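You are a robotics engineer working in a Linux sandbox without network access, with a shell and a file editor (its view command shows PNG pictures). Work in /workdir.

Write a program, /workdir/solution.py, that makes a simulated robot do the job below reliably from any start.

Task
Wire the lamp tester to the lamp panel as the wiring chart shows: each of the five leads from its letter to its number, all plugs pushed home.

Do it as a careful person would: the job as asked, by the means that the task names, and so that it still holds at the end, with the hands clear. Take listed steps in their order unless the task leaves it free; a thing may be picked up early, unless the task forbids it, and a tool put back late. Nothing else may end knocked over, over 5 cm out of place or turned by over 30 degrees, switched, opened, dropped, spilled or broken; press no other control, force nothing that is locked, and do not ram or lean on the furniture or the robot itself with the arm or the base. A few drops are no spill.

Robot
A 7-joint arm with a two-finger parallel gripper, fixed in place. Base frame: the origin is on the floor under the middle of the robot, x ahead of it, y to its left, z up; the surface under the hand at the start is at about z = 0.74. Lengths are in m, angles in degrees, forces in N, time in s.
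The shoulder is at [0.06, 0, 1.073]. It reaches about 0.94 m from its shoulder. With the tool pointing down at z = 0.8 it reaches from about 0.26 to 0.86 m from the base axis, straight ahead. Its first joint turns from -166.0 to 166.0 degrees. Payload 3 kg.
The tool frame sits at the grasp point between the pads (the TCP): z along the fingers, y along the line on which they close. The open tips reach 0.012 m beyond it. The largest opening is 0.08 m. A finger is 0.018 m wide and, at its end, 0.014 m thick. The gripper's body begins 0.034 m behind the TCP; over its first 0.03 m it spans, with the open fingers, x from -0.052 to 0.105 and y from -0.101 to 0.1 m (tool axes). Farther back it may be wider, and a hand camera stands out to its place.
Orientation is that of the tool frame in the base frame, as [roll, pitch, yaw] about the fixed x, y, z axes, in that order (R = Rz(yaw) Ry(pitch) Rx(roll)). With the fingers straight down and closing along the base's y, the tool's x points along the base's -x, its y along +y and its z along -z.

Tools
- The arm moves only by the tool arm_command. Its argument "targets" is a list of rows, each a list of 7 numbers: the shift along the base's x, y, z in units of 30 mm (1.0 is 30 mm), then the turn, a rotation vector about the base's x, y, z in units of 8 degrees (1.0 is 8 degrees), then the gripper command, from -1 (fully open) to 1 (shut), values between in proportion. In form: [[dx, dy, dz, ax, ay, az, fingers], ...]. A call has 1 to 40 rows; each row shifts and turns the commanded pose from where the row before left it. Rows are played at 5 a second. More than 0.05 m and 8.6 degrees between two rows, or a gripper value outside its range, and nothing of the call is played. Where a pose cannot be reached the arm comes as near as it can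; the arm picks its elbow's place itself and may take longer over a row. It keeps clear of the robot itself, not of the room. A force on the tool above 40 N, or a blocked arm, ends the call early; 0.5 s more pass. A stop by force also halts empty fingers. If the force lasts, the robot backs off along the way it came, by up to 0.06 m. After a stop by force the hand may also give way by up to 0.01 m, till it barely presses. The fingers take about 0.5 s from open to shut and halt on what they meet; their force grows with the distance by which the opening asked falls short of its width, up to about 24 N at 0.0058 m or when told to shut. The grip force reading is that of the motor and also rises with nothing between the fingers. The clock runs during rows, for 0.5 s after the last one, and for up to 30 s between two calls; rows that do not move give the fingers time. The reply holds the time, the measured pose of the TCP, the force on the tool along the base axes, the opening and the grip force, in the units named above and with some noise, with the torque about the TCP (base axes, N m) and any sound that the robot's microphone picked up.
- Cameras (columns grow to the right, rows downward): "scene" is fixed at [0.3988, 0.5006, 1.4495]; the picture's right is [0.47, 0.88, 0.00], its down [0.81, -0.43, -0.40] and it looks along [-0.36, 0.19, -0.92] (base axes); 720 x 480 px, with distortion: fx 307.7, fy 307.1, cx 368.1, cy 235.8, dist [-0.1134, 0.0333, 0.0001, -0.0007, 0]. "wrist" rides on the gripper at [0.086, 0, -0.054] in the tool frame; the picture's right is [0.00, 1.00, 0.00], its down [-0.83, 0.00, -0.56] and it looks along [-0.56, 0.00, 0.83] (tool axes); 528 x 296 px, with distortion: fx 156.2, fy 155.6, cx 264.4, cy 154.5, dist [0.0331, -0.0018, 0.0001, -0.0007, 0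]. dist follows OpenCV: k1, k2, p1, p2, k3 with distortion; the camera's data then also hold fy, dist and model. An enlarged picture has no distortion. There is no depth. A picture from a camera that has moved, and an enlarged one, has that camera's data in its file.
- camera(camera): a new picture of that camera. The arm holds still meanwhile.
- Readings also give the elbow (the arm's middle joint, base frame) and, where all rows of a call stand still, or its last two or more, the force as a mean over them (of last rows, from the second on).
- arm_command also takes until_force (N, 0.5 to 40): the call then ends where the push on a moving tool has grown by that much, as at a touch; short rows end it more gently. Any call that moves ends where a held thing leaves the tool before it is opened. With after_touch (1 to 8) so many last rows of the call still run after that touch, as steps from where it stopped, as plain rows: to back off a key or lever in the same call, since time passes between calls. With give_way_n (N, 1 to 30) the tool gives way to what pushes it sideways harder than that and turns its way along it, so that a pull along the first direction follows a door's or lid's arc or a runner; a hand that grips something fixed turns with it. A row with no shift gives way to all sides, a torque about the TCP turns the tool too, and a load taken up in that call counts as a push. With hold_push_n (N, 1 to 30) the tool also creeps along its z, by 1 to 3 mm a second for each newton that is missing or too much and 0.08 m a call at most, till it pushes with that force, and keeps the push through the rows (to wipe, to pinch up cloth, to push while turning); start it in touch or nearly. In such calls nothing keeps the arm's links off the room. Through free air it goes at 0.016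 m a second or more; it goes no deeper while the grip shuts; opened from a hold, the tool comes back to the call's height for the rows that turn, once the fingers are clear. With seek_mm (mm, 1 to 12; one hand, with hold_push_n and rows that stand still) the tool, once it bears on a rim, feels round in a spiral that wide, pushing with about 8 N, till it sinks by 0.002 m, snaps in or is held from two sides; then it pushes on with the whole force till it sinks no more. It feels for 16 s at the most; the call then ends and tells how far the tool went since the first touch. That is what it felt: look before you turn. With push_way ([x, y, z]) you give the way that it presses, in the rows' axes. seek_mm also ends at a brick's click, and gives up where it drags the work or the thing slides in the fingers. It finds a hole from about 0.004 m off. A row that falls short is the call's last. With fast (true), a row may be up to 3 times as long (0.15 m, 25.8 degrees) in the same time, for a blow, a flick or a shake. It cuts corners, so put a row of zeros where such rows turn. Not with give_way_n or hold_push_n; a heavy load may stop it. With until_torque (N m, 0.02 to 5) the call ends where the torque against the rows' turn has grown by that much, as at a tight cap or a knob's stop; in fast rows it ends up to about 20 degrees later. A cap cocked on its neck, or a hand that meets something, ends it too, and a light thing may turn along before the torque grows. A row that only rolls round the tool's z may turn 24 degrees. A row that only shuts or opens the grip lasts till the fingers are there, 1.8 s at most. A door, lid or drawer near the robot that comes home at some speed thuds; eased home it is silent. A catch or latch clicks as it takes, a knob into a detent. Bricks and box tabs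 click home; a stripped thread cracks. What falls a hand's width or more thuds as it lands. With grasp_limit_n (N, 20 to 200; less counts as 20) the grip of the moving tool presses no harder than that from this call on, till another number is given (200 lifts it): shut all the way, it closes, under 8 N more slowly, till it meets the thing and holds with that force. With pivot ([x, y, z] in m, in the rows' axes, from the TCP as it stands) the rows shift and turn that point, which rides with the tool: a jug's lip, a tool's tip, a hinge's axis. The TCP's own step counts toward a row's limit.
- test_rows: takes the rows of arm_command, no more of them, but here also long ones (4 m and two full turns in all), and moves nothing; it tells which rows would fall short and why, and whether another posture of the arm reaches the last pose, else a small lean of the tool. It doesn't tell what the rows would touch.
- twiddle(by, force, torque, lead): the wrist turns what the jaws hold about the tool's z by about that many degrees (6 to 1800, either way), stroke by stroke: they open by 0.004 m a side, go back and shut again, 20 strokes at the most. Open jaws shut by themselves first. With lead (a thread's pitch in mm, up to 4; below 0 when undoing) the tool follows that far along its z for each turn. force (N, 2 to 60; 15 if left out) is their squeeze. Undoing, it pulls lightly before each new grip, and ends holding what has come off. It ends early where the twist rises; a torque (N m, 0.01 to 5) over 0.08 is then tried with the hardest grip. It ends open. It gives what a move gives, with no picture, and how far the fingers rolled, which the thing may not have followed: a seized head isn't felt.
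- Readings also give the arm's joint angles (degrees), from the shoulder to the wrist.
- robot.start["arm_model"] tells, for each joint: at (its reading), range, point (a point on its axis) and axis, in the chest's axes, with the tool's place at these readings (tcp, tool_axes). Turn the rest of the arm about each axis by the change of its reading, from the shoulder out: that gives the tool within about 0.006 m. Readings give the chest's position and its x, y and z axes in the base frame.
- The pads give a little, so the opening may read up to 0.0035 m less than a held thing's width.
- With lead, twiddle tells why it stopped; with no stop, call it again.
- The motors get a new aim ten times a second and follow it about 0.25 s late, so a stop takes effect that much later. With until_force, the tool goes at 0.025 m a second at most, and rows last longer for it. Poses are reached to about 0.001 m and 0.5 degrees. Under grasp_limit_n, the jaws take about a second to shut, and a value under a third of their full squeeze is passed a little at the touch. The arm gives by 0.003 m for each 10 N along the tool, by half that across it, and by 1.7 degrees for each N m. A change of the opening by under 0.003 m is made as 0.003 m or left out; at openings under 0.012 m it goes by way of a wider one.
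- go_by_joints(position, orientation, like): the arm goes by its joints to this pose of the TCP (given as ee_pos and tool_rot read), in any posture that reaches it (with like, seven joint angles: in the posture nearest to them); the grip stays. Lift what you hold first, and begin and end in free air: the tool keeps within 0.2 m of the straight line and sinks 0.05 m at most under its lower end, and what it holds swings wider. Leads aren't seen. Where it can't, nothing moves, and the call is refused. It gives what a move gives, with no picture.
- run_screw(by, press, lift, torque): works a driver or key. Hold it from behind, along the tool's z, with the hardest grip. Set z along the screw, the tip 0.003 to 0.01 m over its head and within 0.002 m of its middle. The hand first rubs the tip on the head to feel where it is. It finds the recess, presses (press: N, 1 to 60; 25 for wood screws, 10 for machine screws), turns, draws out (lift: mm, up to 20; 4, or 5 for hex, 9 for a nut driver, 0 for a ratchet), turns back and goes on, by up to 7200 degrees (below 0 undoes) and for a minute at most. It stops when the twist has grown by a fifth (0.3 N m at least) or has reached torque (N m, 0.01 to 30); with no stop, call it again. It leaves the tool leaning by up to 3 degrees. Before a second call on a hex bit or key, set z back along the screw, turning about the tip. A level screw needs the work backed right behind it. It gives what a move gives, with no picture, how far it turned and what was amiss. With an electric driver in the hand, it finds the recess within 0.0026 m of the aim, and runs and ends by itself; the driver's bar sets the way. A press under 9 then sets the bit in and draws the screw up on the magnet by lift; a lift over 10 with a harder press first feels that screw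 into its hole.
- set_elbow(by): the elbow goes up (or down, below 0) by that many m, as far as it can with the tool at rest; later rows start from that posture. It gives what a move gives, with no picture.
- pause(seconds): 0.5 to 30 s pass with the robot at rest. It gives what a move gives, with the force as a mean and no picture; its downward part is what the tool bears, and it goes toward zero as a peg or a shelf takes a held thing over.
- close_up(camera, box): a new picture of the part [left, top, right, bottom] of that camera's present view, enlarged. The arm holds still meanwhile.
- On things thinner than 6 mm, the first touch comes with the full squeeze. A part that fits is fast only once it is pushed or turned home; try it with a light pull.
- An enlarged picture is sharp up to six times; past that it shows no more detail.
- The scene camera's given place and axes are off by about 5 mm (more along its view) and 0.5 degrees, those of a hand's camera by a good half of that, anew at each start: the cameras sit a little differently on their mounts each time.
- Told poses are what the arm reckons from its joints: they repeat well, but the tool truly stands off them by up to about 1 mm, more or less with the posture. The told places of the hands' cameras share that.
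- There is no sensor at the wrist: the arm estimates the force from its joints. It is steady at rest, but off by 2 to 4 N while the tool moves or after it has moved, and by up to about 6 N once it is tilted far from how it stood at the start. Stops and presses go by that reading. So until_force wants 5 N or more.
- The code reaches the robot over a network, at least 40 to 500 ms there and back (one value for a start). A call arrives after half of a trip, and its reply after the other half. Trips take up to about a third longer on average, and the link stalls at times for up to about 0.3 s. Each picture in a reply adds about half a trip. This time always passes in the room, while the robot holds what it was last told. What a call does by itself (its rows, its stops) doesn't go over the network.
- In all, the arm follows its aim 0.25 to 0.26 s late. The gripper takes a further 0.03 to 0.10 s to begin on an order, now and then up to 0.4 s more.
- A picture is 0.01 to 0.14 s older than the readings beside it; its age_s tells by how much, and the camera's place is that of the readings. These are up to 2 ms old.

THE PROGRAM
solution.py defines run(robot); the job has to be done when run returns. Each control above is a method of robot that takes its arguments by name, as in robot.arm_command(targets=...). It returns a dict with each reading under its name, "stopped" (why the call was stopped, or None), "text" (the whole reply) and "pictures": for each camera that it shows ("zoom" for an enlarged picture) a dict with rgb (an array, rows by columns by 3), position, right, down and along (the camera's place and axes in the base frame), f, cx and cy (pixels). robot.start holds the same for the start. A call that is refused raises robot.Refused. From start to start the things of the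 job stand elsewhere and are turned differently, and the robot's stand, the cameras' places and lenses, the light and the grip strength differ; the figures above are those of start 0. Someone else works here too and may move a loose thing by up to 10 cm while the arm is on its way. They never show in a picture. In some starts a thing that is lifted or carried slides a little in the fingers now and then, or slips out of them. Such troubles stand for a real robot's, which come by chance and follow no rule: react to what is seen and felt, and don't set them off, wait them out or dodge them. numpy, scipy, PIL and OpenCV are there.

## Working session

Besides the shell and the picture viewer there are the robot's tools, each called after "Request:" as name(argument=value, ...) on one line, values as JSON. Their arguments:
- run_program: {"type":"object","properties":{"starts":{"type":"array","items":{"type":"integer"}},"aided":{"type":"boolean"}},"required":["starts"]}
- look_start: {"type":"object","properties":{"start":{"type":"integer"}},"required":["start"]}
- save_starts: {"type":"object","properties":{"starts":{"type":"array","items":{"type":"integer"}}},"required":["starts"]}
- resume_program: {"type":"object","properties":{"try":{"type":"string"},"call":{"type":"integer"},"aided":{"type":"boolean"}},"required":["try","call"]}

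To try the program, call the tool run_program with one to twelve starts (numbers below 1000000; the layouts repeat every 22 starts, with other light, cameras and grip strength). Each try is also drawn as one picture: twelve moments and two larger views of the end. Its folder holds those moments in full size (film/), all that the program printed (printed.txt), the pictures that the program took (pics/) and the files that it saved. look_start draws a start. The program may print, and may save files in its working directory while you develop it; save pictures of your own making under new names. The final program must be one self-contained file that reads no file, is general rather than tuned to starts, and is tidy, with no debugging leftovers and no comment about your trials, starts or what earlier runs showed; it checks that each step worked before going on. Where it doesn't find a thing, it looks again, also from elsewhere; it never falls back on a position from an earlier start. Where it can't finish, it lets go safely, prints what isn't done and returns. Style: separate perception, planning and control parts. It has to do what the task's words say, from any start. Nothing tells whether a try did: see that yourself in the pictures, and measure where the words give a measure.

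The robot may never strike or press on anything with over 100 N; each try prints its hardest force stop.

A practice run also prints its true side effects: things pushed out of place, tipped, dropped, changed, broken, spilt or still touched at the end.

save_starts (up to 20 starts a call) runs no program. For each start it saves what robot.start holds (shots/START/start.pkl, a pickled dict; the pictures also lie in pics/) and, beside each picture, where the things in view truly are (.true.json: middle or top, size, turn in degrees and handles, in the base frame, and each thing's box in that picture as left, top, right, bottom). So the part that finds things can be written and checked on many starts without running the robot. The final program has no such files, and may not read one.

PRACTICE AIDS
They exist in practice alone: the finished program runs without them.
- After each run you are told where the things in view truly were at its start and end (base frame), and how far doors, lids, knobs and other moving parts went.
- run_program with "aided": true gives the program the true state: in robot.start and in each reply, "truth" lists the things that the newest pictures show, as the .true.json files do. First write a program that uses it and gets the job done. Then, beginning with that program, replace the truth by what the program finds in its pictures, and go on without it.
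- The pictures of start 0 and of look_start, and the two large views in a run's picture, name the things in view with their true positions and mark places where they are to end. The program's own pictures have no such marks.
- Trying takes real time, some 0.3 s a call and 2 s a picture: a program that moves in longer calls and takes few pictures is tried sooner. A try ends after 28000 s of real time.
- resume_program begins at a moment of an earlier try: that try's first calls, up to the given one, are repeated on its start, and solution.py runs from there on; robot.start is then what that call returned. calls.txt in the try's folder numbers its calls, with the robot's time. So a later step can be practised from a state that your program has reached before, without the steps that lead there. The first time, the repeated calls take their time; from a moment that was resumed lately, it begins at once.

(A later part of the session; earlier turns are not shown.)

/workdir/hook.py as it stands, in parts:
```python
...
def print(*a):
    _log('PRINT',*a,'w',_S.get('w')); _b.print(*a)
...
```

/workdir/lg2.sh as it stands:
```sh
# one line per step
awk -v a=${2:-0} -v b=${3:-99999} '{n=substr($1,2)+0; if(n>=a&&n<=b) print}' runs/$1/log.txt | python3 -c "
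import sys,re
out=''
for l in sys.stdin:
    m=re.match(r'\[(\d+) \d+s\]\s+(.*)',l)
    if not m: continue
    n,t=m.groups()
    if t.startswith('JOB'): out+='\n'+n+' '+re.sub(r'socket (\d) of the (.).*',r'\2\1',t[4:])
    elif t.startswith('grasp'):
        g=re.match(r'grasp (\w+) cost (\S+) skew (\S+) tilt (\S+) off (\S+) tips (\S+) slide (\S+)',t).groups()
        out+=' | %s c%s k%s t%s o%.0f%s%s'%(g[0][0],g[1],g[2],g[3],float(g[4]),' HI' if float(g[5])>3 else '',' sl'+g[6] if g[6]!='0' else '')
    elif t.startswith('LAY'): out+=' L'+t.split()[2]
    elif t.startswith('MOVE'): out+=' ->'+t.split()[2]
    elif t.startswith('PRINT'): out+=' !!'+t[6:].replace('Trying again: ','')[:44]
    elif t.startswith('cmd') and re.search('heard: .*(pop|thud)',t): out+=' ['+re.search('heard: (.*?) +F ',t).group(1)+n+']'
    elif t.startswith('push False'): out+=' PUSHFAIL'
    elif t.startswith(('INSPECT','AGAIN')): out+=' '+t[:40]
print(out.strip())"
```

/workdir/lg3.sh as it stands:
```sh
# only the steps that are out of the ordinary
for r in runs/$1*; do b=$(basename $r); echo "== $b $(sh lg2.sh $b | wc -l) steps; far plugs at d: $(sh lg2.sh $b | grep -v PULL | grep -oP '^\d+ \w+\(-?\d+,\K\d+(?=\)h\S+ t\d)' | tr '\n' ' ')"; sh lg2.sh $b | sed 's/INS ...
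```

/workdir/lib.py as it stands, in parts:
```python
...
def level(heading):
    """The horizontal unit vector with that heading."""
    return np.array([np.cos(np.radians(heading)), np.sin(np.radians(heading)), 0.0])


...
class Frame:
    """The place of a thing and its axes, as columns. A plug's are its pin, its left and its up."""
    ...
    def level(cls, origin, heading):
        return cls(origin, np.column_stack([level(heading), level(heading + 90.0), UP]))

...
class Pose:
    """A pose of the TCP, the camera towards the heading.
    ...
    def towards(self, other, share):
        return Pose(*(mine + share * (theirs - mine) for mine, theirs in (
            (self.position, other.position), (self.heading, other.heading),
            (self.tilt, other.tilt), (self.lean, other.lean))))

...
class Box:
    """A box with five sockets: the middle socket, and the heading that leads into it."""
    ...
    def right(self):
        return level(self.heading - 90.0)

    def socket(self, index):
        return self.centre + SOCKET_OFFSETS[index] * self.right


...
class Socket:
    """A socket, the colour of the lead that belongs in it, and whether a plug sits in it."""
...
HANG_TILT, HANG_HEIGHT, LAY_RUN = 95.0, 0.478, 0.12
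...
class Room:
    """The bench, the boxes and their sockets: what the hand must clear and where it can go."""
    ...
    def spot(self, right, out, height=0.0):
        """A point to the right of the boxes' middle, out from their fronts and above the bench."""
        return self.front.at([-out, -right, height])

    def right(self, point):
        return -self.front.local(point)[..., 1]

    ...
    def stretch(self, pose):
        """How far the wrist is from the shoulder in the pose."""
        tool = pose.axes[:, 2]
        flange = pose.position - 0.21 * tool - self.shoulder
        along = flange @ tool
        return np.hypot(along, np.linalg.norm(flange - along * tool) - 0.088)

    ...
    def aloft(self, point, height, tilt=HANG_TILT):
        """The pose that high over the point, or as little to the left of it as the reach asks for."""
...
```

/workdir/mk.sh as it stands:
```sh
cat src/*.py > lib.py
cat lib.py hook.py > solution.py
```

View /workdir/v/ends039.png

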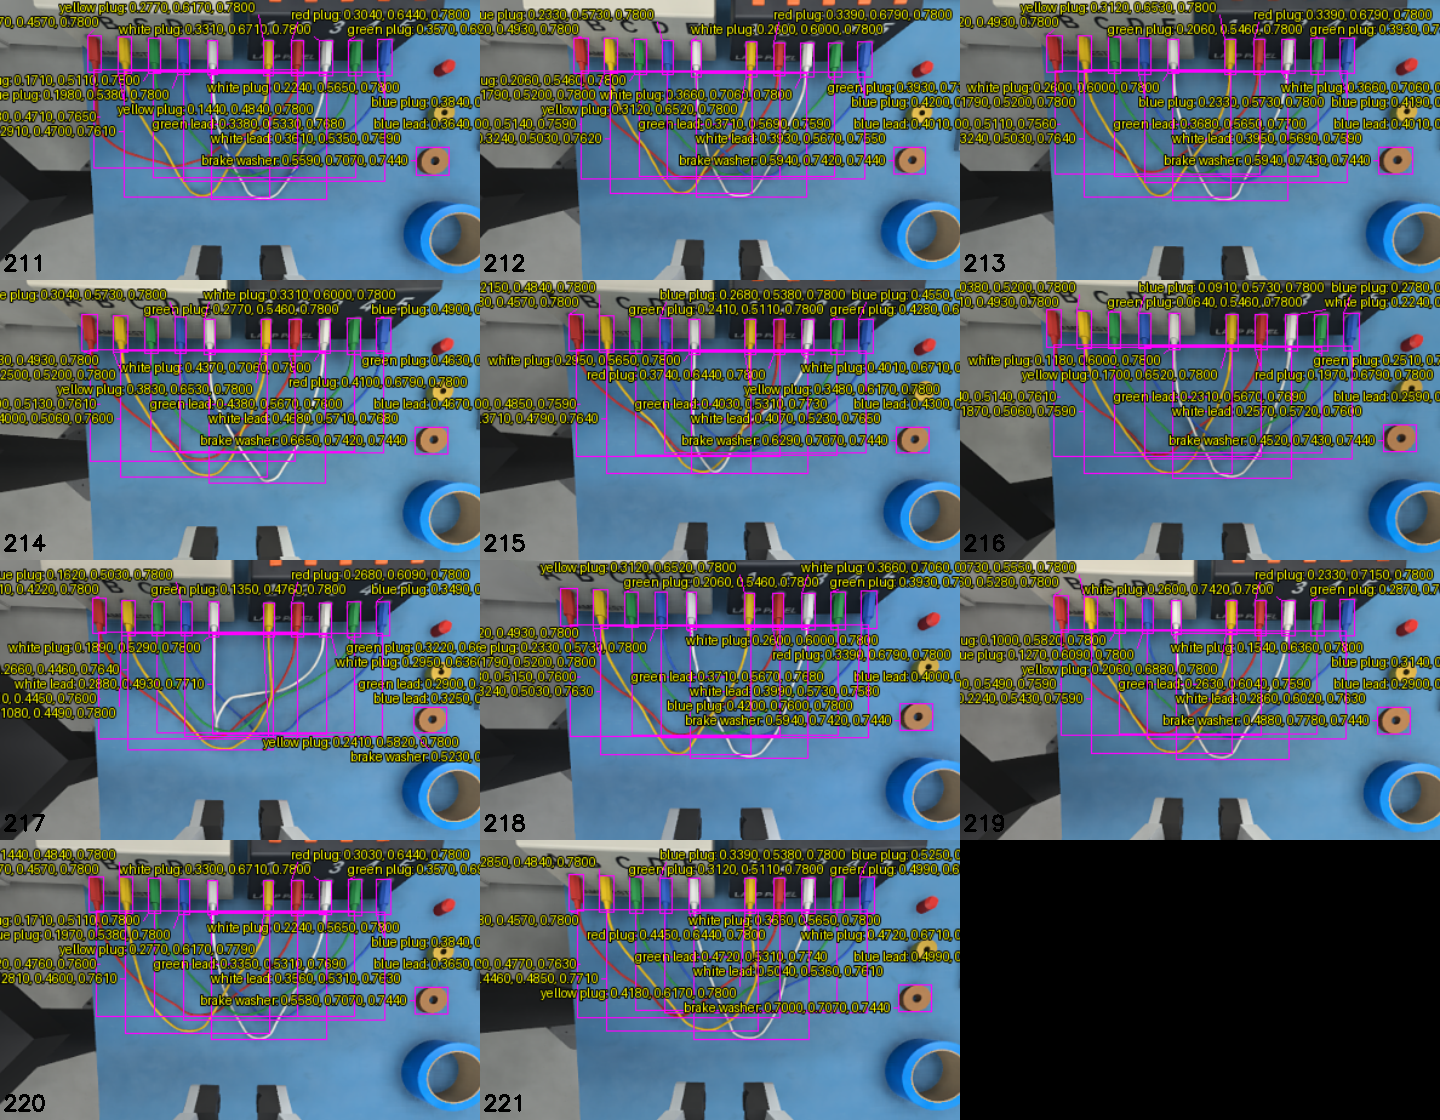

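```bash
cd /workdir; cp solution.py final_22.py; sh mk.sh; cmp lib.py final_22.py && echo "lib is the tested file"; wc -l solution.py
```

```text
lib is the tested file
2183 solution.py
```

Request:
run_program(starts=[206,211,215,218,219,221], aided=true)

```text
start 206: the program ran to its end; ended at 803 s after 366 calls; force stops 0; side effects: none; picture: runs/040_start206/film.png
truly, at the start (base frame, m): green lead middle [0.28, 0.397, 0.743]; green plug middle [0.155, 0.419, 0.746], turned -111.0 degrees; green plug middle [0.17, 0.46, 0.746], turned -108.0 degrees; white lead middle [0.301, 0.395, 0.745]; white plug middle [0.214, 0.485, 0.746], turned -142.0 degrees; white plug middle [0.249, 0.51, 0.746], turned -144.0 degrees; red lead middle [0.333, 0.334, 0.745]; red plug middle [0.238, 0.418, 0.746], turned -151.0 degrees; red plug middle [0.278, 0.448, 0.746], turned -139.0 degrees; blue lead middle [0.485, 0.537, 0.743]; blue plug middle [0.366, 0.58, 0.746], turned -119.0 degrees; blue plug middle [0.387, 0.618, 0.746], turned -119.0 degrees; yellow lead middle [0.499, 0.663, 0.742]; yellow plug middle [0.382, 0.691, 0.746], turned -115.0 degrees; yellow plug middle [0.4, 0.731, 0.746], turned -115.0 degrees
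truly, at the end (base frame, m): green lead middle [0.289, 0.566, 0.764]; green plug middle [0.322, 0.733, 0.78], turned -135.0 degrees; green plug middle [0.135, 0.546, 0.78], turned 45.0 degrees; white lead middle [0.305, 0.56, 0.764]; white plug middle [0.295, 0.706, 0.78], turned -135.0 degrees; white plug middle [0.189, 0.6, 0.78], turned 45.0 degrees; red lead middle [0.255, 0.522, 0.76]; red plug middle [0.082, 0.493, 0.78], turned -134.0 degrees; red plug middle [0.268, 0.679, 0.78], turned -135.0 degrees; blue lead middle [0.332, 0.594, 0.775]; blue plug middle [0.162, 0.573, 0.78], turned -135.0 degrees; blue plug middle [0.349, 0.76, 0.78], turned -134.0 degrees; yellow lead middle [0.242, 0.496, 0.767]; yellow plug middle [0.241, 0.652, 0.78], turned -135.0 degrees; yellow plug middle [0.108, 0.52, 0.78], turned 45.0 degrees; brake washer middle [0.523, 0.742, 0.744], turned 45.0 degrees
All five leads are plugged in as the chart shows.
filled 10 calls 366 real 941

start 211: the program ran to its end; ended at 712 s after 376 calls; force stops 0; side effects: none; picture: runs/040_start211/film.png
truly, at the start (base frame, m): green lead middle [0.279, 0.302, 0.743]; green plug middle [0.18, 0.382, 0.746], turned -139.0 degrees; green plug middle [0.213, 0.411, 0.746], turned -139.0 degrees; white lead middle [0.349, 0.445, 0.743]; white plug middle [0.224, 0.466, 0.746], turned -111.0 degrees; white plug middle [0.239, 0.507, 0.746], turned -111.0 degrees; red lead middle [0.408, 0.411, 0.744]; red plug middle [0.314, 0.498, 0.746], turned -142.0 degrees; red plug middle [0.354, 0.524, 0.746], turned -138.0 degrees; blue lead middle [0.489, 0.539, 0.743]; blue plug middle [0.364, 0.568, 0.746], turned -120.0 degrees; blue plug middle [0.385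, 0.609, 0.746], turned -104.0 degrees; yellow lead middle [0.512, 0.571, 0.744]; yellow plug middle [0.443, 0.677, 0.746], turned -157.0 degrees; yellow plug middle [0.483, 0.695, 0.746], turned -156.0 degrees
truly, at the end (base frame, m): green lead middle [0.336, 0.53, 0.767]; green plug middle [0.357, 0.698, 0.78], turned -135.0 degrees; green plug middle [0.171, 0.511, 0.78], turned 45.0 degrees; white lead middle [0.344, 0.523, 0.764]; white plug middle [0.224, 0.565, 0.78], turned -135.0 degrees; white plug middle [0.331, 0.671, 0.78], turned 45.0 degrees; red lead middle [0.285, 0.479, 0.76]; red plug middle [0.117, 0.457, 0.78], turned -135.0 degrees; red plug middle [0.304, 0.644, 0.78], turned -135.0 degrees; blue lead middle [0.364, 0.557, 0.76]; blue plug middle [0.198, 0.538, 0.78], turned -134.0 degrees; blue plug middle [0.384, 0.725, 0.78], turned -135.0 degrees; yellow lead middle [0.293, 0.469, 0.764]; yellow plug middle [0.144, 0.484, 0.78], turned -135.0 degrees; yellow plug middle [0.277, 0.617, 0.78], turned -135.0 degrees; brake washer middle [0.559, 0.707, 0.744], turned 45.0 degrees
All five leads are plugged in as the chart shows.
filled 10 calls 376 real 957

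start 215: the program ran to its end; ended at 863 s after 409 calls; force stops 0; side effects: none; picture: runs/040_start215/film.png
truly, at the start (base frame, m): green lead middle [0.308, 0.337, 0.743]; green plug middle [0.209, 0.416, 0.746], turned -138.0 degrees; green plug middle [0.241, 0.445, 0.746], turned -138.0 degrees; white lead middle [0.374, 0.382, 0.743]; white plug middle [0.281, 0.468, 0.746], turned -143.0 degrees; white plug middle [0.316, 0.494, 0.746], turned -143.0 degrees; red lead middle [0.527, 0.463, 0.743]; red plug middle [0.402, 0.479, 0.746], turned -107.0 degrees; red plug middle [0.415, 0.521, 0.746], turned -107.0 degrees; blue lead middle [0.475, 0.502, 0.745]; blue plug middle [0.39, 0.6, 0.746], turned -163.0 degrees; blue plug middle [0.432, 0.613, 0.746], turned -163.0 degrees; yellow lead middle [0.605, 0.617, 0.743]; yellow plug middle [0.512, 0.703, 0.746], turned -143.0 degrees; yellow plug middle [0.547, 0.729, 0.746], turned -143.0 degrees
truly, at the end (base frame, m): green lead middle [0.401, 0.529, 0.781]; green plug middle [0.428, 0.698, 0.78], turned -135.0 degrees; green plug middle [0.241, 0.511, 0.78], turned 45.0 degrees; white lead middle [0.395, 0.529, 0.771]; white plug middle [0.401, 0.671, 0.78], turned -135.0 degrees; white plug middle [0.295, 0.565, 0.78], turned 45.0 degrees; red lead middle [0.358, 0.482, 0.76]; red plug middle [0.188, 0.457, 0.78], turned -135.0 degrees; red plug middle [0.374, 0.644, 0.78], turned -135.0 degrees; blue lead middle [0.43, 0.561, 0.757]; blue plug middle [0.455, 0.725, 0.78], turned -135.0 degrees; blue plug middle [0.268, 0.538, 0.78], turned 46.0 degrees; yellow lead middle [0.374, 0.485, 0.773]; yellow plug middle [0.347, 0.617, 0.78], turned -135.0 degrees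; yellow plug middle [0.215, 0.484, 0.78], turned 45.0 degrees; brake washer middle [0.629, 0.707, 0.744], turned 45.0 degrees
All five leads are plugged in as the chart shows.
filled 10 calls 409 real 1032

start 218: the program ran to its end; ended at 637 s after 348 calls; force stops 0; side effects: none; picture: runs/040_start218/film.png
truly, at the start (base frame, m): green lead middle [0.286, 0.346, 0.743]; green plug middle [0.192, 0.431, 0.746], turned -142.0 degrees; green plug middle [0.227, 0.458, 0.746], turned -142.0 degrees; white lead middle [0.395, 0.413, 0.744]; white plug middle [0.277, 0.463, 0.746], turned -122.0 degrees; white plug middle [0.303, 0.496, 0.746], turned -129.0 degrees; red lead middle [0.386, 0.477, 0.743]; red plug middle [0.309, 0.578, 0.746], turned -153.0 degrees; red plug middle [0.349, 0.598, 0.746], turned -152.0 degrees; blue lead middle [0.505, 0.597, 0.743]; blue plug middle [0.385, 0.638, 0.746], turned -119.0 degrees; blue plug middle [0.406, 0.677, 0.746], turned -119.0 degrees; yellow lead middle [0.597, 0.609, 0.743]; yellow plug middle [0.488, 0.675, 0.746], turned -131.0 degrees; yellow plug middle [0.517, 0.708, 0.746], turned -131.0 degrees; wiring chart middle [0.069, 0.853, 0.873], turned 41.0 degrees
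truly, at the end (base frame, m): green lead middle [0.372, 0.567, 0.769]; green plug middle [0.393, 0.733, 0.78], turned -134.0 degrees; green plug middle [0.206, 0.546, 0.78], turned 45.0 degrees; white lead middle [0.4, 0.573, 0.759]; white plug middle [0.26, 0.6, 0.78], turned -135.0 degrees; white plug middle [0.366, 0.706, 0.78], turned -135.0 degrees; red lead middle [0.316, 0.515, 0.761]; red plug middle [0.339, 0.679, 0.78], turned -135.0 degrees; red plug middle [0.152, 0.493, 0.78], turned 46.0 degrees; blue lead middle [0.401, 0.595, 0.76]; blue plug middle [0.233, 0.573, 0.78], turned -135.0 degrees; blue plug middle [0.42, 0.76, 0.78], turned -135.0 degrees; yellow lead middle [0.327, 0.506, 0.762]; yellow plug middle [0.312, 0.653, 0.78], turned -134.0 degrees; yellow plug middle [0.179, 0.52, 0.78], turned 45.0 degrees; brake washer middle [0.594, 0.742, 0.744], turned 45.0 degrees
All five leads are plugged in as the chart shows.
filled 10 calls 348 real 846

start 219: the program ran to its end; ended at 729 s after 385 calls; force stops 0; side effects: none; picture: runs/040_start219/film.png
truly, at the start (base frame, m): green lead middle [0.246, 0.375, 0.743]; green plug middle [0.135, 0.433, 0.746], turned -127.0 degrees; green plug middle [0.158, 0.468, 0.746], turned -131.0 degrees; white lead middle [0.205, 0.457, 0.743]; white plug middle [0.119, 0.55, 0.746], turned -146.0 degrees; white plug middle [0.156, 0.574, 0.746], turned -148.0 degrees; red lead middle [0.327, 0.423, 0.743]; red plug middle [0.221, 0.492, 0.746], turned -131.0 degrees; red plug middle [0.248, 0.521, 0.746], turned -138.0 degrees; blue lead middle [0.303, 0.533, 0.743]; blue plug middle [0.209, 0.618, 0.746], turned -142.0 degrees; blue plug middle [0.243, 0.645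, 0.746], turned -142.0 degrees; yellow lead middle [0.405, 0.611, 0.743]; yellow plug middle [0.345, 0.722, 0.746], turned -161.0 degrees; yellow plug middle [0.386, 0.736, 0.746], turned -161.0 degrees
truly, at the end (base frame, m): green lead middle [0.258, 0.603, 0.762]; green plug middle [0.287, 0.768, 0.78], turned -135.0 degrees; green plug middle [0.1, 0.582, 0.78], turned 45.0 degrees; white lead middle [0.272, 0.595, 0.765]; white plug middle [0.26, 0.742, 0.78], turned -135.0 degrees; white plug middle [0.154, 0.636, 0.78], turned 46.0 degrees; red lead middle [0.221, 0.559, 0.76]; red plug middle [0.046, 0.528, 0.78], turned -135.0 degrees; red plug middle [0.233, 0.715, 0.78], turned -135.0 degrees; blue lead middle [0.289, 0.628, 0.76]; blue plug middle [0.314, 0.795, 0.78], turned -135.0 degrees; blue plug middle [0.127, 0.609, 0.78], turned 46.0 degrees; yellow lead middle [0.233, 0.557, 0.762]; yellow plug middle [0.073, 0.555, 0.78], turned -135.0 degrees; yellow plug middle [0.206, 0.688, 0.78], turned -134.0 degrees; brake washer middle [0.488, 0.778, 0.744], turned 45.0 degrees
All five leads are plugged in as the chart shows.
filled 10 calls 385 real 870

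start 221: the program ran to its end; ended at 814 s after 428 calls; force stops 0; side effects: none; picture: runs/040_start221/film.png
truly, at the start (base frame, m): green lead middle [0.4, 0.357, 0.743]; green plug middle [0.286, 0.412, 0.746], turned -126.0 degrees; green plug middle [0.312, 0.448, 0.746], turned -126.0 degrees; white lead middle [0.464, 0.473, 0.743]; white plug middle [0.394, 0.578, 0.746], turned -157.0 degrees; white plug middle [0.435, 0.596, 0.746], turned -157.0 degrees; red lead middle [0.503, 0.35, 0.743]; red plug middle [0.416, 0.443, 0.746], turned -147.0 degrees; red plug middle [0.453, 0.467, 0.746], turned -147.0 degrees; blue lead middle [0.597, 0.447, 0.743]; blue plug middle [0.516, 0.545, 0.746], turned -150.0 degrees; blue plug middle [0.554, 0.566, 0.746], turned -150.0 degrees; yellow lead middle [0.61, 0.57, 0.743]; yellow plug middle [0.552, 0.683, 0.746], turned -163.0 degrees; yellow plug middle [0.594, 0.696, 0.746], turned -163.0 degrees
truly, at the end (base frame, m): green lead middle [0.475, 0.53, 0.772]; green plug middle [0.499, 0.698, 0.78], turned -135.0 degrees; green plug middle [0.312, 0.511, 0.78], turned 45.0 degrees; white lead middle [0.502, 0.534, 0.759]; white plug middle [0.366, 0.565, 0.78], turned -135.0 degrees; white plug middle [0.472, 0.671, 0.78], turned -135.0 degrees; red lead middle [0.421, 0.478, 0.758]; red plug middle [0.445, 0.644, 0.78], turned -135.0 degrees; red plug middle [0.258, 0.457, 0.779], turned 45.0 degrees; blue lead middle [0.505, 0.558, 0.759]; blue plug middle [0.339, 0.538, 0.78], turned -135.0 degrees; blue plug middle [0.525, 0.725, 0.78], turned -135.0 degrees; yellow lead middle [0.428, 0.467, 0.766]; yellow plug middle [0.418, 0.617, 0.78], turned -135.0 degrees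; yellow plug middle [0.285, 0.484, 0.78], turned 45.0 degrees; brake washer middle [0.7, 0.707, 0.744], turned 45.0 degrees
All five leads are plugged in as the chart shows.
filled 10 calls 428 real 1005
```

```bash
cd /workdir; sh lg3.sh 040; python3 - <<'EOF'
import re
for s in ('039_start211','039_start219','039_start218'):
    L=[l.split() for l in open(f'runs/{s}/calls.txt')]
    out=[];t0=0
    for l in L:
        n,t,k=int(l[0]),float(l[1]),l[3]
        tag={'arm_command':'','close_up':'Z','test_rows':'T','camera':'C'}[k]
        out.append((f'\n[{n}]' if tag=='T' and not out[-1].startswith(('\n','T')) else '')+(tag if tag else f'{t-t0:.1f}')); t0=t
    print(s,' '.join(out)); print()
EOF
```

```text
== 040_start206 10 steps; far plugs at d: 300 294 249 263 259 
== 040_start211 10 steps; far plugs at d: 264 262 259 262 249 
== 040_start215 13 steps; far plugs at d: 266 304 266 288 283 
222 green(-93,56)h-6s0.63 p4
225 green(-94,54)h-2s0.90 p4 | C c0.56 k164 t0 o-200 ->(-87,120)
303 yellow(331,67)h-9s0.89 p1 | C c0.53 k7 t0 o-192 ->(313,170)
== 040_start218 10 steps; far plugs at d: 295 262 256 293 262 
== 040_start219 11 steps; far plugs at d: 279 282 265 264 253 
158 white(33,56)h-13s0.83 p3 | C c0.56 k-94 t0 o-216 ->(3,130)
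== 040_start221 12 steps; far plugs at d: 265 301 290 248 275 
213 green(-91,63)h7s0.59 p4
216 green(-91,63)h10s0.92 p4 | b c0.91 k0 t29 o-4 HI L(43,260)
275 yellow(296,59)h-29s0.91 p1 | C c0.52 k5 t0 o-192 ->(263,170)
329 yellow(-36,275)h84s0.92 t2 | b c0.00 k0 t29 o-6 AGAIN socket 1 of the tester 0.000817292 INSPECT False 
039_start211 3.6 0.9 Z 3.2 0.8 Z 1.9 0.9 Z 1.7 0.9 Z 2.4 1.0 Z 1.8 0.9 Z 1.8 0.9 Z 2.3 0.9 Z 1.4 2.9 0.9 Z 5.3 0.9 Z 
[32]T 2.0 1.1 1.1 1.1 1.8 1.1 0.9 Z 5.8 15.6 4.9 4.3 3.5 5.6 0.9 Z 2.3 1.1 1.1 1.1 1.0 6.3 1.0 1.3 1.7 0.9 Z 2.7 0.9 Z 2.8 0.9 Z 
[66]T 2.7 1.1 1.0 1.2 1.1 1.8 1.1 0.9 Z 5.4 1.0 Z 2.3 1.1 1.1 1.1 1.1 5.9 1.4 1.3 1.7 0.9 Z 3.3 0.9 Z 4.9 0.8 Z 
[96]T 0.9 1.9 1.1 1.1 1.1 1.1 1.9 1.2 1.1 0.9 Z 5.6 15.6 4.4 4.3 3.5 5.7 0.9 Z 2.4 1.1 6.3 1.5 1.2 1.7 0.9 Z 2.9 0.9 Z 2.9 0.8 Z 
[130]T 2.3 1.1 1.1 1.1 1.9 1.0 1.0 Z 4.8 0.9 Z 2.4 1.1 1.0 1.1 1.1 6.2 1.1 1.3 1.7 0.9 Z 2.8 0.9 Z 5.5 0.9 Z 
[159]T 2.0 1.2 1.0 1.2 1.1 1.9 1.1 0.9 Z 5.6 3.3 5.9 1.1 1.9 1.4 2.9 0.9 Z 5.2 0.9 Z 
[181]T 2.1 1.1 1.1 1.1 1.1 1.8 1.2 0.8 Z 5.9 15.7 6.7 4.4 3.4 5.7 0.9 Z 2.3 6.1 1.0 1.3 1.8 0.8 Z 2.7 0.9 Z 3.2 0.9 Z 
[212]T 3.1 1.1 1.1 1.9 1.1 0.8 Z 5.7 0.9 Z 2.4 1.1 6.1 1.1 1.2 1.7 0.9 Z 3.1 0.9 Z 4.5 0.9 Z 
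[237]T 1.0 2.9 1.1 1.1 1.1 1.0 2.0 1.0 0.9 Z 8.9 15.6 4.7 4.3 3.6 5.6 0.9 Z 2.3 1.1 6.6 1.1 1.3 1.7 0.9 Z 3.1 0.9 Z 3.1 1.0 Z 
[270]T 2.7 1.1 1.1 1.3 1.9 1.1 0.9 Z 5.4 0.9 Z 2.3 1.2 1.0 1.1 1.2 5.8 1.1 1.3 1.7 0.9 Z 2.9 0.9 Z 3.9 1.0 Z 
[299]T 2.0 1.1 1.1 1.9 1.1 0.9 Z 6.6 15.6 4.3 4.3 3.5 5.9 0.9 Z 2.3 1.1 1.0 1.1 1.1 6.4 1.1 1.4 1.7 0.9 Z 2.9 0.8 Z 3.1 0.9 Z 
[332]T 2.5 1.0 1.1 1.9 1.1 0.9 Z 5.0 0.8 Z 2.4 1.1 6.0 1.5 1.3 1.6 1.0 Z 2.0 0.8 Z 1.7 0.9 Z 1.7 0.9 Z 1.7 0.9 Z 1.7 0.9 Z 1.9 0.9 Z 1.7 0.8 Z 1.7 0.9 Z 1.7 0.9 Z 1.7 0.9 Z 3.0

039_start219 3.3 0.9 C 2.7 0.9 Z 3.1 0.8 Z 2.0 0.9 Z 1.6 0.9 Z 2.4 0.9 Z 1.9 0.9 Z 1.7 0.9 Z 2.5 0.8 Z 1.5 2.9 0.8 Z 5.3 0.9 Z 
[35]T 1.9 1.0 1.1 1.1 1.1 1.8 1.1 0.9 Z 5.3 15.6 3.9 4.5 3.5 5.6 0.9 Z 2.3 1.1 1.0 1.1 1.2 5.9 1.5 1.2 1.7 0.9 Z 3.1 0.9 Z 3.1 0.9 Z 
[70]T 2.5 1.0 1.1 1.1 1.1 1.8 1.1 0.9 Z 5.8 0.9 Z 2.4 1.0 1.1 1.1 5.9 1.0 1.3 1.7 0.9 Z 2.9 0.9 Z 5.3 0.9 Z 
[99]T 1.8 1.1 1.1 1.8 1.1 0.9 Z 6.6 15.6 4.1 4.5 3.4 5.7 0.9 Z 2.3 1.1 6.1 1.1 1.3 1.8 0.9 Z 2.9 0.8 Z 2.9 0.8 Z 
[129]T 2.7 1.1 1.0 1.1 1.1 1.8 1.1 0.9 Z 5.2 0.9 Z 2.3 6.0 1.8 1.3 1.6 0.9 Z 2.9 0.9 Z 5.1 0.9 Z 
[155]T 0.9 8.7 2.2 1.1 1.1 1.0 1.1 2.5 1.1 2.6 1.3 1.1 1.2 8.7 2.1 0.8 Z 4.8 0.9 Z 
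[176]T 2.0 1.1 1.1 1.0 1.1 1.9 1.0 0.9 Z 6.0 15.6 4.3 4.4 3.5 6.1 0.8 Z 2.3 1.1 1.1 1.0 1.1 6.2 1.0 1.3 1.7 0.8 Z 2.9 0.9 Z 2.9 0.8 Z 
[211]T 2.4 1.1 1.1 1.1 1.0 1.9 1.1 0.8 Z 5.2 0.9 Z 2.4 1.1 1.0 1.1 1.1 5.9 1.1 1.2 1.7 0.9 Z 2.7 0.9 Z 4.0 0.9 Z 
[241]T 1.9 1.1 2.1 1.1 0.9 Z 6.0 15.7 4.0 4.5 3.5 5.8 0.9 Z 2.3 1.1 1.1 1.0 1.1 6.1 1.1 1.3 1.7 0.8 Z 2.7 0.9 Z 3.1 0.8 Z 
[273]T 2.3 1.1 1.8 1.1 0.9 Z 4.9 0.9 Z 2.3 1.1 1.1 1.0 1.1 6.0 1.0 1.3 1.7 0.9 Z 3.3 0.9 Z 4.0 0.8 Z 
[300]T 2.1 1.0 1.1 1.9 1.0 0.9 Z 6.0 15.6 7.1 4.4 3.5 5.7 0.8 Z 2.4 1.1 1.1 1.0 1.1 6.1 1.0 1.3 1.7 0.8 Z 2.7 0.9 Z 3.4 0.8 Z 
[333]T 2.4 1.1 1.2 1.0 1.1 1.9 1.0 0.9 Z 5.0 0.8 Z 2.3 1.0 1.1 5.9 1.6 1.3 1.6 0.9 Z 1.7 0.9 Z 1.8 0.8 Z 1.7 0.9 Z 1.7 0.8 Z 1.7 0.9 Z 1.9 0.8 Z 1.7 0.9 Z 1.7 0.9 Z 1.8 0.8 Z 1.7 0.9 Z 3.1

039_start218 3.6 0.8 Z 3.2 0.8 Z 1.9 0.7 Z 1.5 0.8 Z 2.1 0.8 Z 1.9 0.8 Z 1.6 0.8 Z 2.3 0.8 Z 1.3 2.8 0.8 Z 5.1 0.8 Z 
[32]T 1.7 1.0 1.0 1.8 1.2 0.7 Z 5.5 15.5 4.0 4.2 3.3 5.6 0.8 Z 2.2 1.0 1.0 1.0 0.9 6.3 1.0 1.2 1.6 0.8 Z 2.6 0.8 Z 3.0 0.7 Z 
[65]T 3.2 0.9 1.0 1.0 1.0 1.8 1.0 0.7 Z 6.1 0.8 Z 2.2 1.0 5.8 1.2 1.2 1.5 0.8 Z 3.2 0.8 Z 5.1 0.8 Z 
[92]T 1.7 1.0 1.8 1.0 0.8 Z 5.5 15.5 4.6 4.2 3.4 5.5 0.8 Z 2.2 1.0 1.0 0.9 1.0 5.9 1.0 1.2 1.6 0.8 Z 2.9 0.8 Z 2.5 0.8 Z 3.2 0.8 Z 
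[127]T 0.8 3.8 0.9 1.0 1.0 1.0 2.1 0.8 2.0 1.3 4.5 0.8 Z 3.0 0.8 Z 
[144]T 1.0 3.6 1.0 1.0 0.9 1.0 1.8 1.0 0.8 Z 6.9 0.7 Z 2.1 1.0 1.0 1.0 1.0 6.0 0.9 1.2 1.6 0.8 Z 2.9 0.8 Z 4.4 0.8 Z 
[175]T 1.9 0.9 1.0 1.0 1.0 1.8 1.0 0.7 Z 5.4 15.6 4.2 4.1 3.4 5.6 0.8 Z 2.1 1.0 1.0 1.0 1.0 6.2 1.0 1.1 1.6 0.8 Z 2.8 0.7 Z 2.8 0.8 Z 
[210]T 2.3 1.0 1.0 1.0 1.0 1.8 0.9 0.8 Z 4.8 0.8 Z 2.2 1.0 0.9 6.0 0.9 1.2 1.6 0.8 Z 2.5 0.8 Z 4.5 0.8 Z 
[238]T 1.8 1.0 1.0 1.0 0.9 1.8 1.0 0.8 Z 6.4 15.5 4.0 4.2 3.4 5.5 0.8 Z 2.3 1.0 1.0 0.9 1.0 6.4 1.4 1.2 1.6 0.8 Z 2.7 0.8 Z 2.9 0.7 Z 
[273]T 2.2 0.9 1.0 1.0 1.8 1.0 0.8 Z 4.7 0.8 Z 2.2 0.9 1.0 1.0 1.0 5.9 1.3 1.2 1.6 0.7 Z 2.8 0.8 Z 3.5 0.8 Z 
[302]T 1.7 1.0 1.0 1.8 1.0 0.8 Z 6.5 15.7 6.7 4.2 3.4 5.6 0.8 Z 2.3 1.0 0.9 1.0 1.0 6.4 0.9 1.2 1.6 0.8 Z 2.6 0.7 Z 3.2 0.8 Z 
[335]T 2.6 1.0 0.9 1.0 1.8 1.0 0.8 Z 5.3 0.8 Z 2.1 1.0 5.8 1.0 1.2 1.6 0.8 Z 1.6 0.8 Z 1.6 0.7 Z 1.6 0.8 Z 1.6 0.8 Z 1.6 0.8 Z 1.8 0.7 Z 1.6 0.8 Z 1.5 0.8 Z 1.6 0.8 Z 1.6 0.8 Z 2.9
```

```bash
cd /workdir; cat > solution.py <<'EOF'
def run(robot):
    s = robot.start
    print(s["text"][:900])
    print("stopped:", s["stopped"], "heard:", s.get("heard"))
    robot.camera(camera="wrist"); robot.camera(camera="scene")
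EOF
sed -n 165,176p runs/039_start211/calls.txt; echo; sed -n 155,172p runs/039_start219/calls.txt; echo; sed -n 127,140p runs/039_start218/calls.txt
```

```text
165 299.9 s arm_command
166 301.0 s arm_command
167 301.9 s arm_command
168 302.1 s close_up
169 307.7 s arm_command
170 311.0 s arm_command
171 316.9 s arm_command
172 318.0 s arm_command
173 319.9 s arm_command
174 321.3 s arm_command
175 324.2 s arm_command
176 325.1 s arm_command

155 286.1 s test_rows
156 287.0 s arm_command
157 295.7 s arm_command
158 297.9 s arm_command
159 299.0 s arm_command
160 300.1 s arm_command
161 301.1 s arm_command
162 302.2 s arm_command
163 304.7 s arm_command
164 305.8 s arm_command
165 308.4 s arm_command
166 309.7 s arm_command
167 310.8 s arm_command
168 312.0 s arm_command
169 320.7 s arm_command
170 322.8 s arm_command
171 323.6 s arm_command
172 323.8 s close_up

127 229.6 s test_rows
128 230.4 s arm_command
129 234.2 s arm_command
130 235.1 s arm_command
131 236.1 s arm_command
132 237.1 s arm_command
133 238.1 s arm_command
134 240.2 s arm_command
135 241.0 s arm_command
136 243.0 s arm_command
137 244.3 s arm_command
138 248.8 s arm_command
139 249.6 s arm_command
140 249.7 s close_up
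```

Request:
resume_program(try="039_start211", call=170, aided=true)

```text
start 211: the program ran to its end; ended at 312 s after 2 calls; force stops 0; side effects: wt yellow lead b is still touched; picture: runs/041_start211/film.png
truly, at the start (base frame, m): green lead middle [0.279, 0.302, 0.743]; green plug middle [0.18, 0.382, 0.746], turned -139.0 degrees; green plug middle [0.213, 0.411, 0.746], turned -139.0 degrees; white lead middle [0.349, 0.445, 0.743]; white plug middle [0.224, 0.466, 0.746], turned -111.0 degrees; white plug middle [0.239, 0.507, 0.746], turned -111.0 degrees; red lead middle [0.408, 0.411, 0.744]; red plug middle [0.314, 0.498, 0.746], turned -142.0 degrees; red plug middle [0.354, 0.524, 0.746], turned -138.0 degrees; blue lead middle [0.489, 0.539, 0.743]; blue plug middle [0.364, 0.568, 0.746], turned -120.0 degrees; blue plug middle [0.385, 0.609, 0.746], turned -104.0 degrees; yellow lead middle [0.512, 0.571, 0.744]; yellow plug middle [0.443, 0.677, 0.746], turned -157.0 degrees; yellow plug middle [0.483, 0.695, 0.746], turned -156.0 degrees
truly, at the end (base frame, m): green lead middle [0.279, 0.302, 0.743]; green plug middle [0.18, 0.382, 0.746], turned -139.0 degrees; green plug middle [0.213, 0.411, 0.746], turned -139.0 degrees; white lead middle [0.365, 0.539, 0.759]; white plug middle [0.224, 0.565, 0.78], turned -135.0 degrees; white plug middle [0.331, 0.671, 0.78], turned -134.0 degrees; red lead middle [0.284, 0.478, 0.759]; red plug middle [0.117, 0.457, 0.78], turned -135.0 degrees; red plug middle [0.304, 0.644, 0.78], turned -135.0 degrees; blue lead middle [0.489, 0.54, 0.743]; blue plug middle [0.364, 0.568, 0.746], turned -120.0 degrees; blue plug middle [0.385, 0.609, 0.746], turned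 -105.0 degrees; yellow lead middle [0.521, 0.583, 0.785]; yellow plug middle [0.438, 0.675, 0.746], turned -159.0 degrees; yellow plug middle [0.486, 0.687, 0.877], turned -156.0 degrees; large thumb nut middle [0.509, 0.757, 0.747], turned -135.0 degrees
clock: 311.0
ee_pos: [0.4878, 0.6834, 0.8864]
tool_rot: [-179.8, -28.7, 113.0]
ft_force: [-1.7, 1.9, 0.1]
ft_torque: [-0.2, -0.16, -0.15]
width: 0.0112
grasp_force: 22.5
joint angles: [62.5, 54.5, -13.1, 67.5, 46.2, 51.5, 95.8]
elbow: [0.217, 0.2611, 1.191]
joints allow a turn about the tool's z of: [20.0, -330.0]
chest position: [-0.0001, -0.0001, 1.0731]
chest axes: [[1.0, 0.0, 0.0], [0.0, 1.0, 0.0], [0.0, 0.0, 1.0]]
stopped: None heard: None
```

Request:
resume_program(try="039_start211", call=169, aided=true)

```text
start 211: the program ran to its end; ended at 308 s after 2 calls; force stops 0; side effects: wt yellow lead b is still touched; picture: runs/042_start211/film.png
truly, at the start (base frame, m): green lead middle [0.279, 0.302, 0.743]; green plug middle [0.18, 0.382, 0.746], turned -139.0 degrees; green plug middle [0.213, 0.411, 0.746], turned -139.0 degrees; white lead middle [0.349, 0.445, 0.743]; white plug middle [0.224, 0.466, 0.746], turned -111.0 degrees; white plug middle [0.239, 0.507, 0.746], turned -111.0 degrees; red lead middle [0.408, 0.411, 0.744]; red plug middle [0.314, 0.498, 0.746], turned -142.0 degrees; red plug middle [0.354, 0.524, 0.746], turned -138.0 degrees; blue lead middle [0.489, 0.539, 0.743]; blue plug middle [0.364, 0.568, 0.746], turned -120.0 degrees; blue plug middle [0.385, 0.609, 0.746], turned -104.0 degrees; yellow lead middle [0.512, 0.571, 0.744]; yellow plug middle [0.443, 0.677, 0.746], turned -157.0 degrees; yellow plug middle [0.483, 0.695, 0.746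], turned -156.0 degrees
truly, at the end (base frame, m): green lead middle [0.279, 0.302, 0.743]; green plug middle [0.18, 0.382, 0.746], turned -139.0 degrees; green plug middle [0.213, 0.411, 0.746], turned -139.0 degrees; white lead middle [0.365, 0.539, 0.759]; white plug middle [0.224, 0.565, 0.78], turned -135.0 degrees; white plug middle [0.331, 0.671, 0.78], turned -134.0 degrees; red lead middle [0.284, 0.478, 0.759]; red plug middle [0.117, 0.457, 0.78], turned -135.0 degrees; red plug middle [0.304, 0.644, 0.78], turned -135.0 degrees; blue lead middle [0.489, 0.54, 0.743]; blue plug middle [0.364, 0.568, 0.746], turned -120.0 degrees; blue plug middle [0.385, 0.609, 0.746], turned -105.0 degrees; yellow lead middle [0.511, 0.623, 0.777]; yellow plug middle [0.438, 0.675, 0.746], turned -158.0 degrees; yellow plug middle [0.447, 0.726, 0.883], turned -133.0 degrees; large thumb nut middle [0.509, 0.757, 0.747], turned -135.0 degrees
clock: 307.7
ee_pos: [0.4546, 0.7193, 0.8862]
tool_rot: [-158.3, -75.2, 114.3]
ft_force: [-1.3, 2.5, 0.6]
ft_torque: [-0.23, -0.03, -0.17]
width: 0.0112
grasp_force: 22.5
joint angles: [42.8, 85.9, 20.3, 25.2, 57.1, 80.7, 77.6]
elbow: [0.276, 0.2391, 1.018]
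out of reach, approached as far as the arm can: row 23 (row 23: the arm is stretched; short by 0.006 m and 5.0 degrees)
joints allow a turn about the tool's z of: [40.0, -290.0]
chest position: [-0.0001, -0.0001, 1.0731]
chest axes: [[1.0, 0.0, 0.0], [0.0, 1.0, 0.0], [0.0, 0.0, 1.0]]
stopped: None heard: None
```

Request:
resume_program(try="039_start219", call=157, aided=true)

```text
start 219: the program ran to its end; ended at 296 s after 2 calls; force stops 0; side effects: none; picture: runs/043_start219/film.png
truly, at the start (base frame, m): green lead middle [0.246, 0.375, 0.743]; green plug middle [0.135, 0.433, 0.746], turned -127.0 degrees; green plug middle [0.158, 0.468, 0.746], turned -131.0 degrees; white lead middle [0.205, 0.457, 0.743]; white plug middle [0.119, 0.55, 0.746], turned -146.0 degrees; white plug middle [0.156, 0.574, 0.746], turned -148.0 degrees; red lead middle [0.327, 0.423, 0.743]; red plug middle [0.221, 0.492, 0.746], turned -131.0 degrees; red plug middle [0.248, 0.521, 0.746], turned -138.0 degrees; blue lead middle [0.303, 0.533, 0.743]; blue plug middle [0.209, 0.618, 0.746], turned -142.0 degrees; blue plug middle [0.243, 0.645, 0.746], turned -142.0 degrees; yellow lead middle [0.405, 0.611, 0.743]; yellow plug middle [0.345, 0.722, 0.746], turned -161.0 degrees; yellow plug middle [0.386, 0.736, 0.746], turned -161.0 degrees
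truly, at the end (base frame, m): green lead middle [0.262, 0.603, 0.76]; green plug middle [0.287, 0.768, 0.78], turned -135.0 degrees; green plug middle [0.1, 0.582, 0.78], turned 45.0 degrees; white lead middle [0.205, 0.457, 0.743]; white plug middle [0.119, 0.55, 0.746], turned -146.0 degrees; white plug middle [0.156, 0.574, 0.746], turned -148.0 degrees; red lead middle [0.327, 0.423, 0.743]; red plug middle [0.221, 0.492, 0.746], turned -131.0 degrees; red plug middle [0.248, 0.521, 0.746], turned -138.0 degrees; blue lead middle [0.29, 0.629, 0.761]; blue plug middle [0.127, 0.609, 0.78], turned 45.0 degrees; yellow lead middle [0.405, 0.611, 0.743]
clock: 295.7
ee_pos: [0.251, 0.4027, 0.8478]
tool_rot: [-179.7, -3.5, 21.1]
ft_force: [-2.1, 0.6, 0.9]
ft_torque: [-0.06, -0.31, 0.08]
width: 0.0171
grasp_force: 0.1
joint angles: [57.2, 8.2, 6.7, 149.5, -9.0, 19.9, -128.7]
elbow: [0.12, 0.111, 1.3739]
joints allow a turn about the tool's z of: [290.0, -80.0]
chest position: [-0.0001, -0.0, 1.0731]
chest axes: [[1.0, 0.0, 0.0], [0.0, 1.0, 0.0], [0.0, 0.0, 1.0]]
stopped: None heard: None
```

Request:
resume_program(try="039_start218", call=134, aided=true)

```text
start 218: the program ran to its end; ended at 240 s after 2 calls; force stops 0; side effects: wt blue lead is still touched; picture: runs/044_start218/film.png
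truly, at the start (base frame, m): green lead middle [0.286, 0.346, 0.743]; green plug middle [0.192, 0.431, 0.746], turned -142.0 degrees; green plug middle [0.227, 0.458, 0.746], turned -142.0 degrees; white lead middle [0.395, 0.413, 0.744]; white plug middle [0.277, 0.463, 0.746], turned -122.0 degrees; white plug middle [0.303, 0.496, 0.746], turned -129.0 degrees; red lead middle [0.386, 0.477, 0.743]; red plug middle [0.309, 0.578, 0.746], turned -153.0 degrees; red plug middle [0.349, 0.598, 0.746], turned -152.0 degrees; blue lead middle [0.505, 0.597, 0.743]; blue plug middle [0.385, 0.638, 0.746], turned -119.0 degrees; blue plug middle [0.406, 0.677, 0.746], turned -119.0 degrees; yellow lead middle [0.597, 0.609, 0.743]; yellow plug middle [0.488, 0.675, 0.746], turned -131.0 degrees; yellow plug middle [0.517, 0.708, 0.746], turned -131.0 degrees; wiring chart middle [0.069, 0.853, 0.873], turned 41.0 degrees
truly, at the end (base frame, m): green lead middle [0.286, 0.346, 0.743]; green plug middle [0.192, 0.431, 0.746], turned -142.0 degrees; green plug middle [0.227, 0.458, 0.746], turned -142.0 degrees; white lead middle [0.395, 0.413, 0.743]; white plug middle [0.277, 0.463, 0.746], turned -122.0 degrees; white plug middle [0.303, 0.497, 0.746], turned -127.0 degrees; red lead middle [0.315, 0.512, 0.765]; red plug middle [0.152, 0.493, 0.78], turned 45.0 degrees; blue lead middle [0.489, 0.588, 0.75]; blue plug middle [0.42, 0.403, 0.748], turned -6.0 degrees; yellow lead middle [0.597, 0.609, 0.743]; yellow plug middle [0.488, 0.675, 0.746], turned -131.0 degrees; brake washer middle [0.594, 0.742, 0.744], turned 45.0 degrees; guard film roll middle [0.689, 0.675, 0.755], turned 45.0 degrees; large thumb nut middle [0.544, 0.792, 0.747], turned -135.0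 degrees
clock: 240.2
ee_pos: [0.4489, 0.4501, 0.7563]
tool_rot: [179.7, -0.2, -113.8]
ft_force: [-1.4, 0.5, 2.7]
ft_torque: [-0.19, -0.16, 0.29]
width: 0.0133
grasp_force: 0.2
joint angles: [50.7, 38.5, -1.4, 114.7, 2.4, 27.1, -18.8]
elbow: [0.2271, 0.2011, 1.269]
joints allow a turn about the tool's z of: [170.0, -230.0]
chest position: [0.0, -0.0001, 1.073]
chest axes: [[1.0, 0.0, 0.0001], [0.0, 1.0, 0.0001], [-0.0001, -0.0001, 1.0]]
stopped in row 6: the force on the tool changed by as much as was asked; the commanded pose now lies on the row's line, as far along as the tool got
stopped: stopped in row 6: the force on the tool changed by as much as was asked; the commanded pose now lies on the row's line, as far along as the tool got heard: None
```

Request:
resume_program(try="039_start219", call=164, aided=true)

```text
start 219: the program ran to its end; ended at 306 s after 2 calls; force stops 1, the hardest at 40 N; side effects: wt white lead is still touched; picture: runs/045_start219/film.png
truly, at the start (base frame, m): green lead middle [0.246, 0.375, 0.743]; green plug middle [0.135, 0.433, 0.746], turned -127.0 degrees; green plug middle [0.158, 0.468, 0.746], turned -131.0 degrees; white lead middle [0.205, 0.457, 0.743]; white plug middle [0.119, 0.55, 0.746], turned -146.0 degrees; white plug middle [0.156, 0.574, 0.746], turned -148.0 degrees; red lead middle [0.327, 0.423, 0.743]; red plug middle [0.221, 0.492, 0.746], turned -131.0 degrees; red plug middle [0.248, 0.521, 0.746], turned -138.0 degrees; blue lead middle [0.303, 0.533, 0.743]; blue plug middle [0.209, 0.618, 0.746], turned -142.0 degrees; blue plug middle [0.243, 0.645, 0.746], turned -142.0 degrees; yellow lead middle [0.405, 0.611, 0.743]; yellow plug middle [0.345, 0.722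, 0.746], turned -161.0 degrees; yellow plug middle [0.386, 0.736, 0.746], turned -161.0 degrees
truly, at the end (base frame, m): green lead middle [0.262, 0.603, 0.76]; green plug middle [0.287, 0.768, 0.78], turned -135.0 degrees; green plug middle [0.1, 0.582, 0.78], turned 45.0 degrees; white lead middle [0.207, 0.453, 0.743]; white plug middle [0.124, 0.544, 0.746], turned -148.0 degrees; red lead middle [0.327, 0.423, 0.743]; red plug middle [0.221, 0.492, 0.746], turned -131.0 degrees; red plug middle [0.248, 0.521, 0.746], turned -138.0 degrees; blue lead middle [0.29, 0.629, 0.761]; blue plug middle [0.314, 0.795, 0.78], turned -134.0 degrees; blue plug middle [0.127, 0.609, 0.78], turned 45.0 degrees; yellow lead middle [0.405, 0.611, 0.743]
clock: 305.8
ee_pos: [0.2593, 0.384, 0.7525]
tool_rot: [180.0, 0.0, 53.5]
ft_force: [-2.0, 0.3, 1.0]
mean force: [-2.02, 0.3, 1.04]
ft_torque: [0.02, -0.34, 0.07]
width: 0.0024
grasp_force: 25.6
joint angles: [56.6, 24.5, 3.9, 146.8, -10.6, 9.0, -163.0]
elbow: [0.169, 0.1751, 1.3261]
joints allow a turn about the tool's z of: [340.0, -90.0]
chest position: [-0.0001, -0.0, 1.0731]
chest axes: [[1.0, 0.0, 0.0], [0.0, 1.0, 0.0], [0.0, 0.0, 1.0]]
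stops so far: 1, the hardest at 40 N
stopped: None heard: None
```

```bash
cd /workdir; cat > t34.py <<'EOF'
from lib import *
def mkroom(x,y):
    # x,y: true place of the seated red plug in the tester
    inward=level(135); right=level(45)
    a=np.array([x,y,.78])+.014*inward
    boxes=[Box(a+.076*right,135.),Box(a+(.076+.226)*right,135.)]
    chart={'red': (0, 1), 'yellow': (1, 0), 'green': (2, 3), 'blue': (3, 4), 'white': (4, 2)}
    sockets=[Socket(f"s{index + 1}{name}", Frame.level(box.socket(index), box.heading), colour) for colour, indices in chart.items() for name, box, index in zip(("t", "p"), boxes, indices)]
    room=Room(boxes,sockets,np.array([.06,0,1.073])); room.left_edge=-.232; room.front_edge=.358
    return room
if __name__=='__main__':
    room=mkroom(.117,.457)
    p=np.array([.4878,.6834,.76]); right=room.right(p); print(right,room.out(p))
    P=[Pose(np.array([.4878,.6834,.812]),113,29),room.aloft(room.spot(right,.1),.11,29),room.aloft(room.spot(right,.075),.135,70),room.aloft(room.spot(right,.055),.18),room.aloft(room.spot(right,.055),HANG_HEIGHT+.07)]
    for a,b in zip(P,P[1:]):
        print(round(room.right(b.position),3),b.tilt,b.lean,[round(room.stretch(a.towards(b,s)),3) for s in np.linspace(0,1,9)])
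EOF
python3 t34.py
```

```text
0.23328416972460617 0.1161062192033375
0.233 29 0.0 [np.float64(0.674), np.float64(0.677), np.float64(0.68), np.float64(0.684), np.float64(0.688), np.float64(0.692), np.float64(0.696), np.float64(0.7), np.float64(0.705)]
0.233 70 0.0 [np.float64(0.705), np.float64(0.704), np.float64(0.703), np.float64(0.703), np.float64(0.703), np.float64(0.704), np.float64(0.705), np.float64(0.707), np.float64(0.709)]
0.233 95.0 -14.0 [np.float64(0.709), np.float64(0.711), np.float64(0.713), np.float64(0.714), np.float64(0.715), np.float64(0.716), np.float64(0.715), np.float64(0.714), np.float64(0.713)]
0.213 95.0 0.0 [np.float64(0.713), np.float64(0.702), np.float64(0.694), np.float64(0.689), np.float64(0.686), np.float64(0.687), np.float64(0.69), np.float64(0.695), np.float64(0.703)]
```

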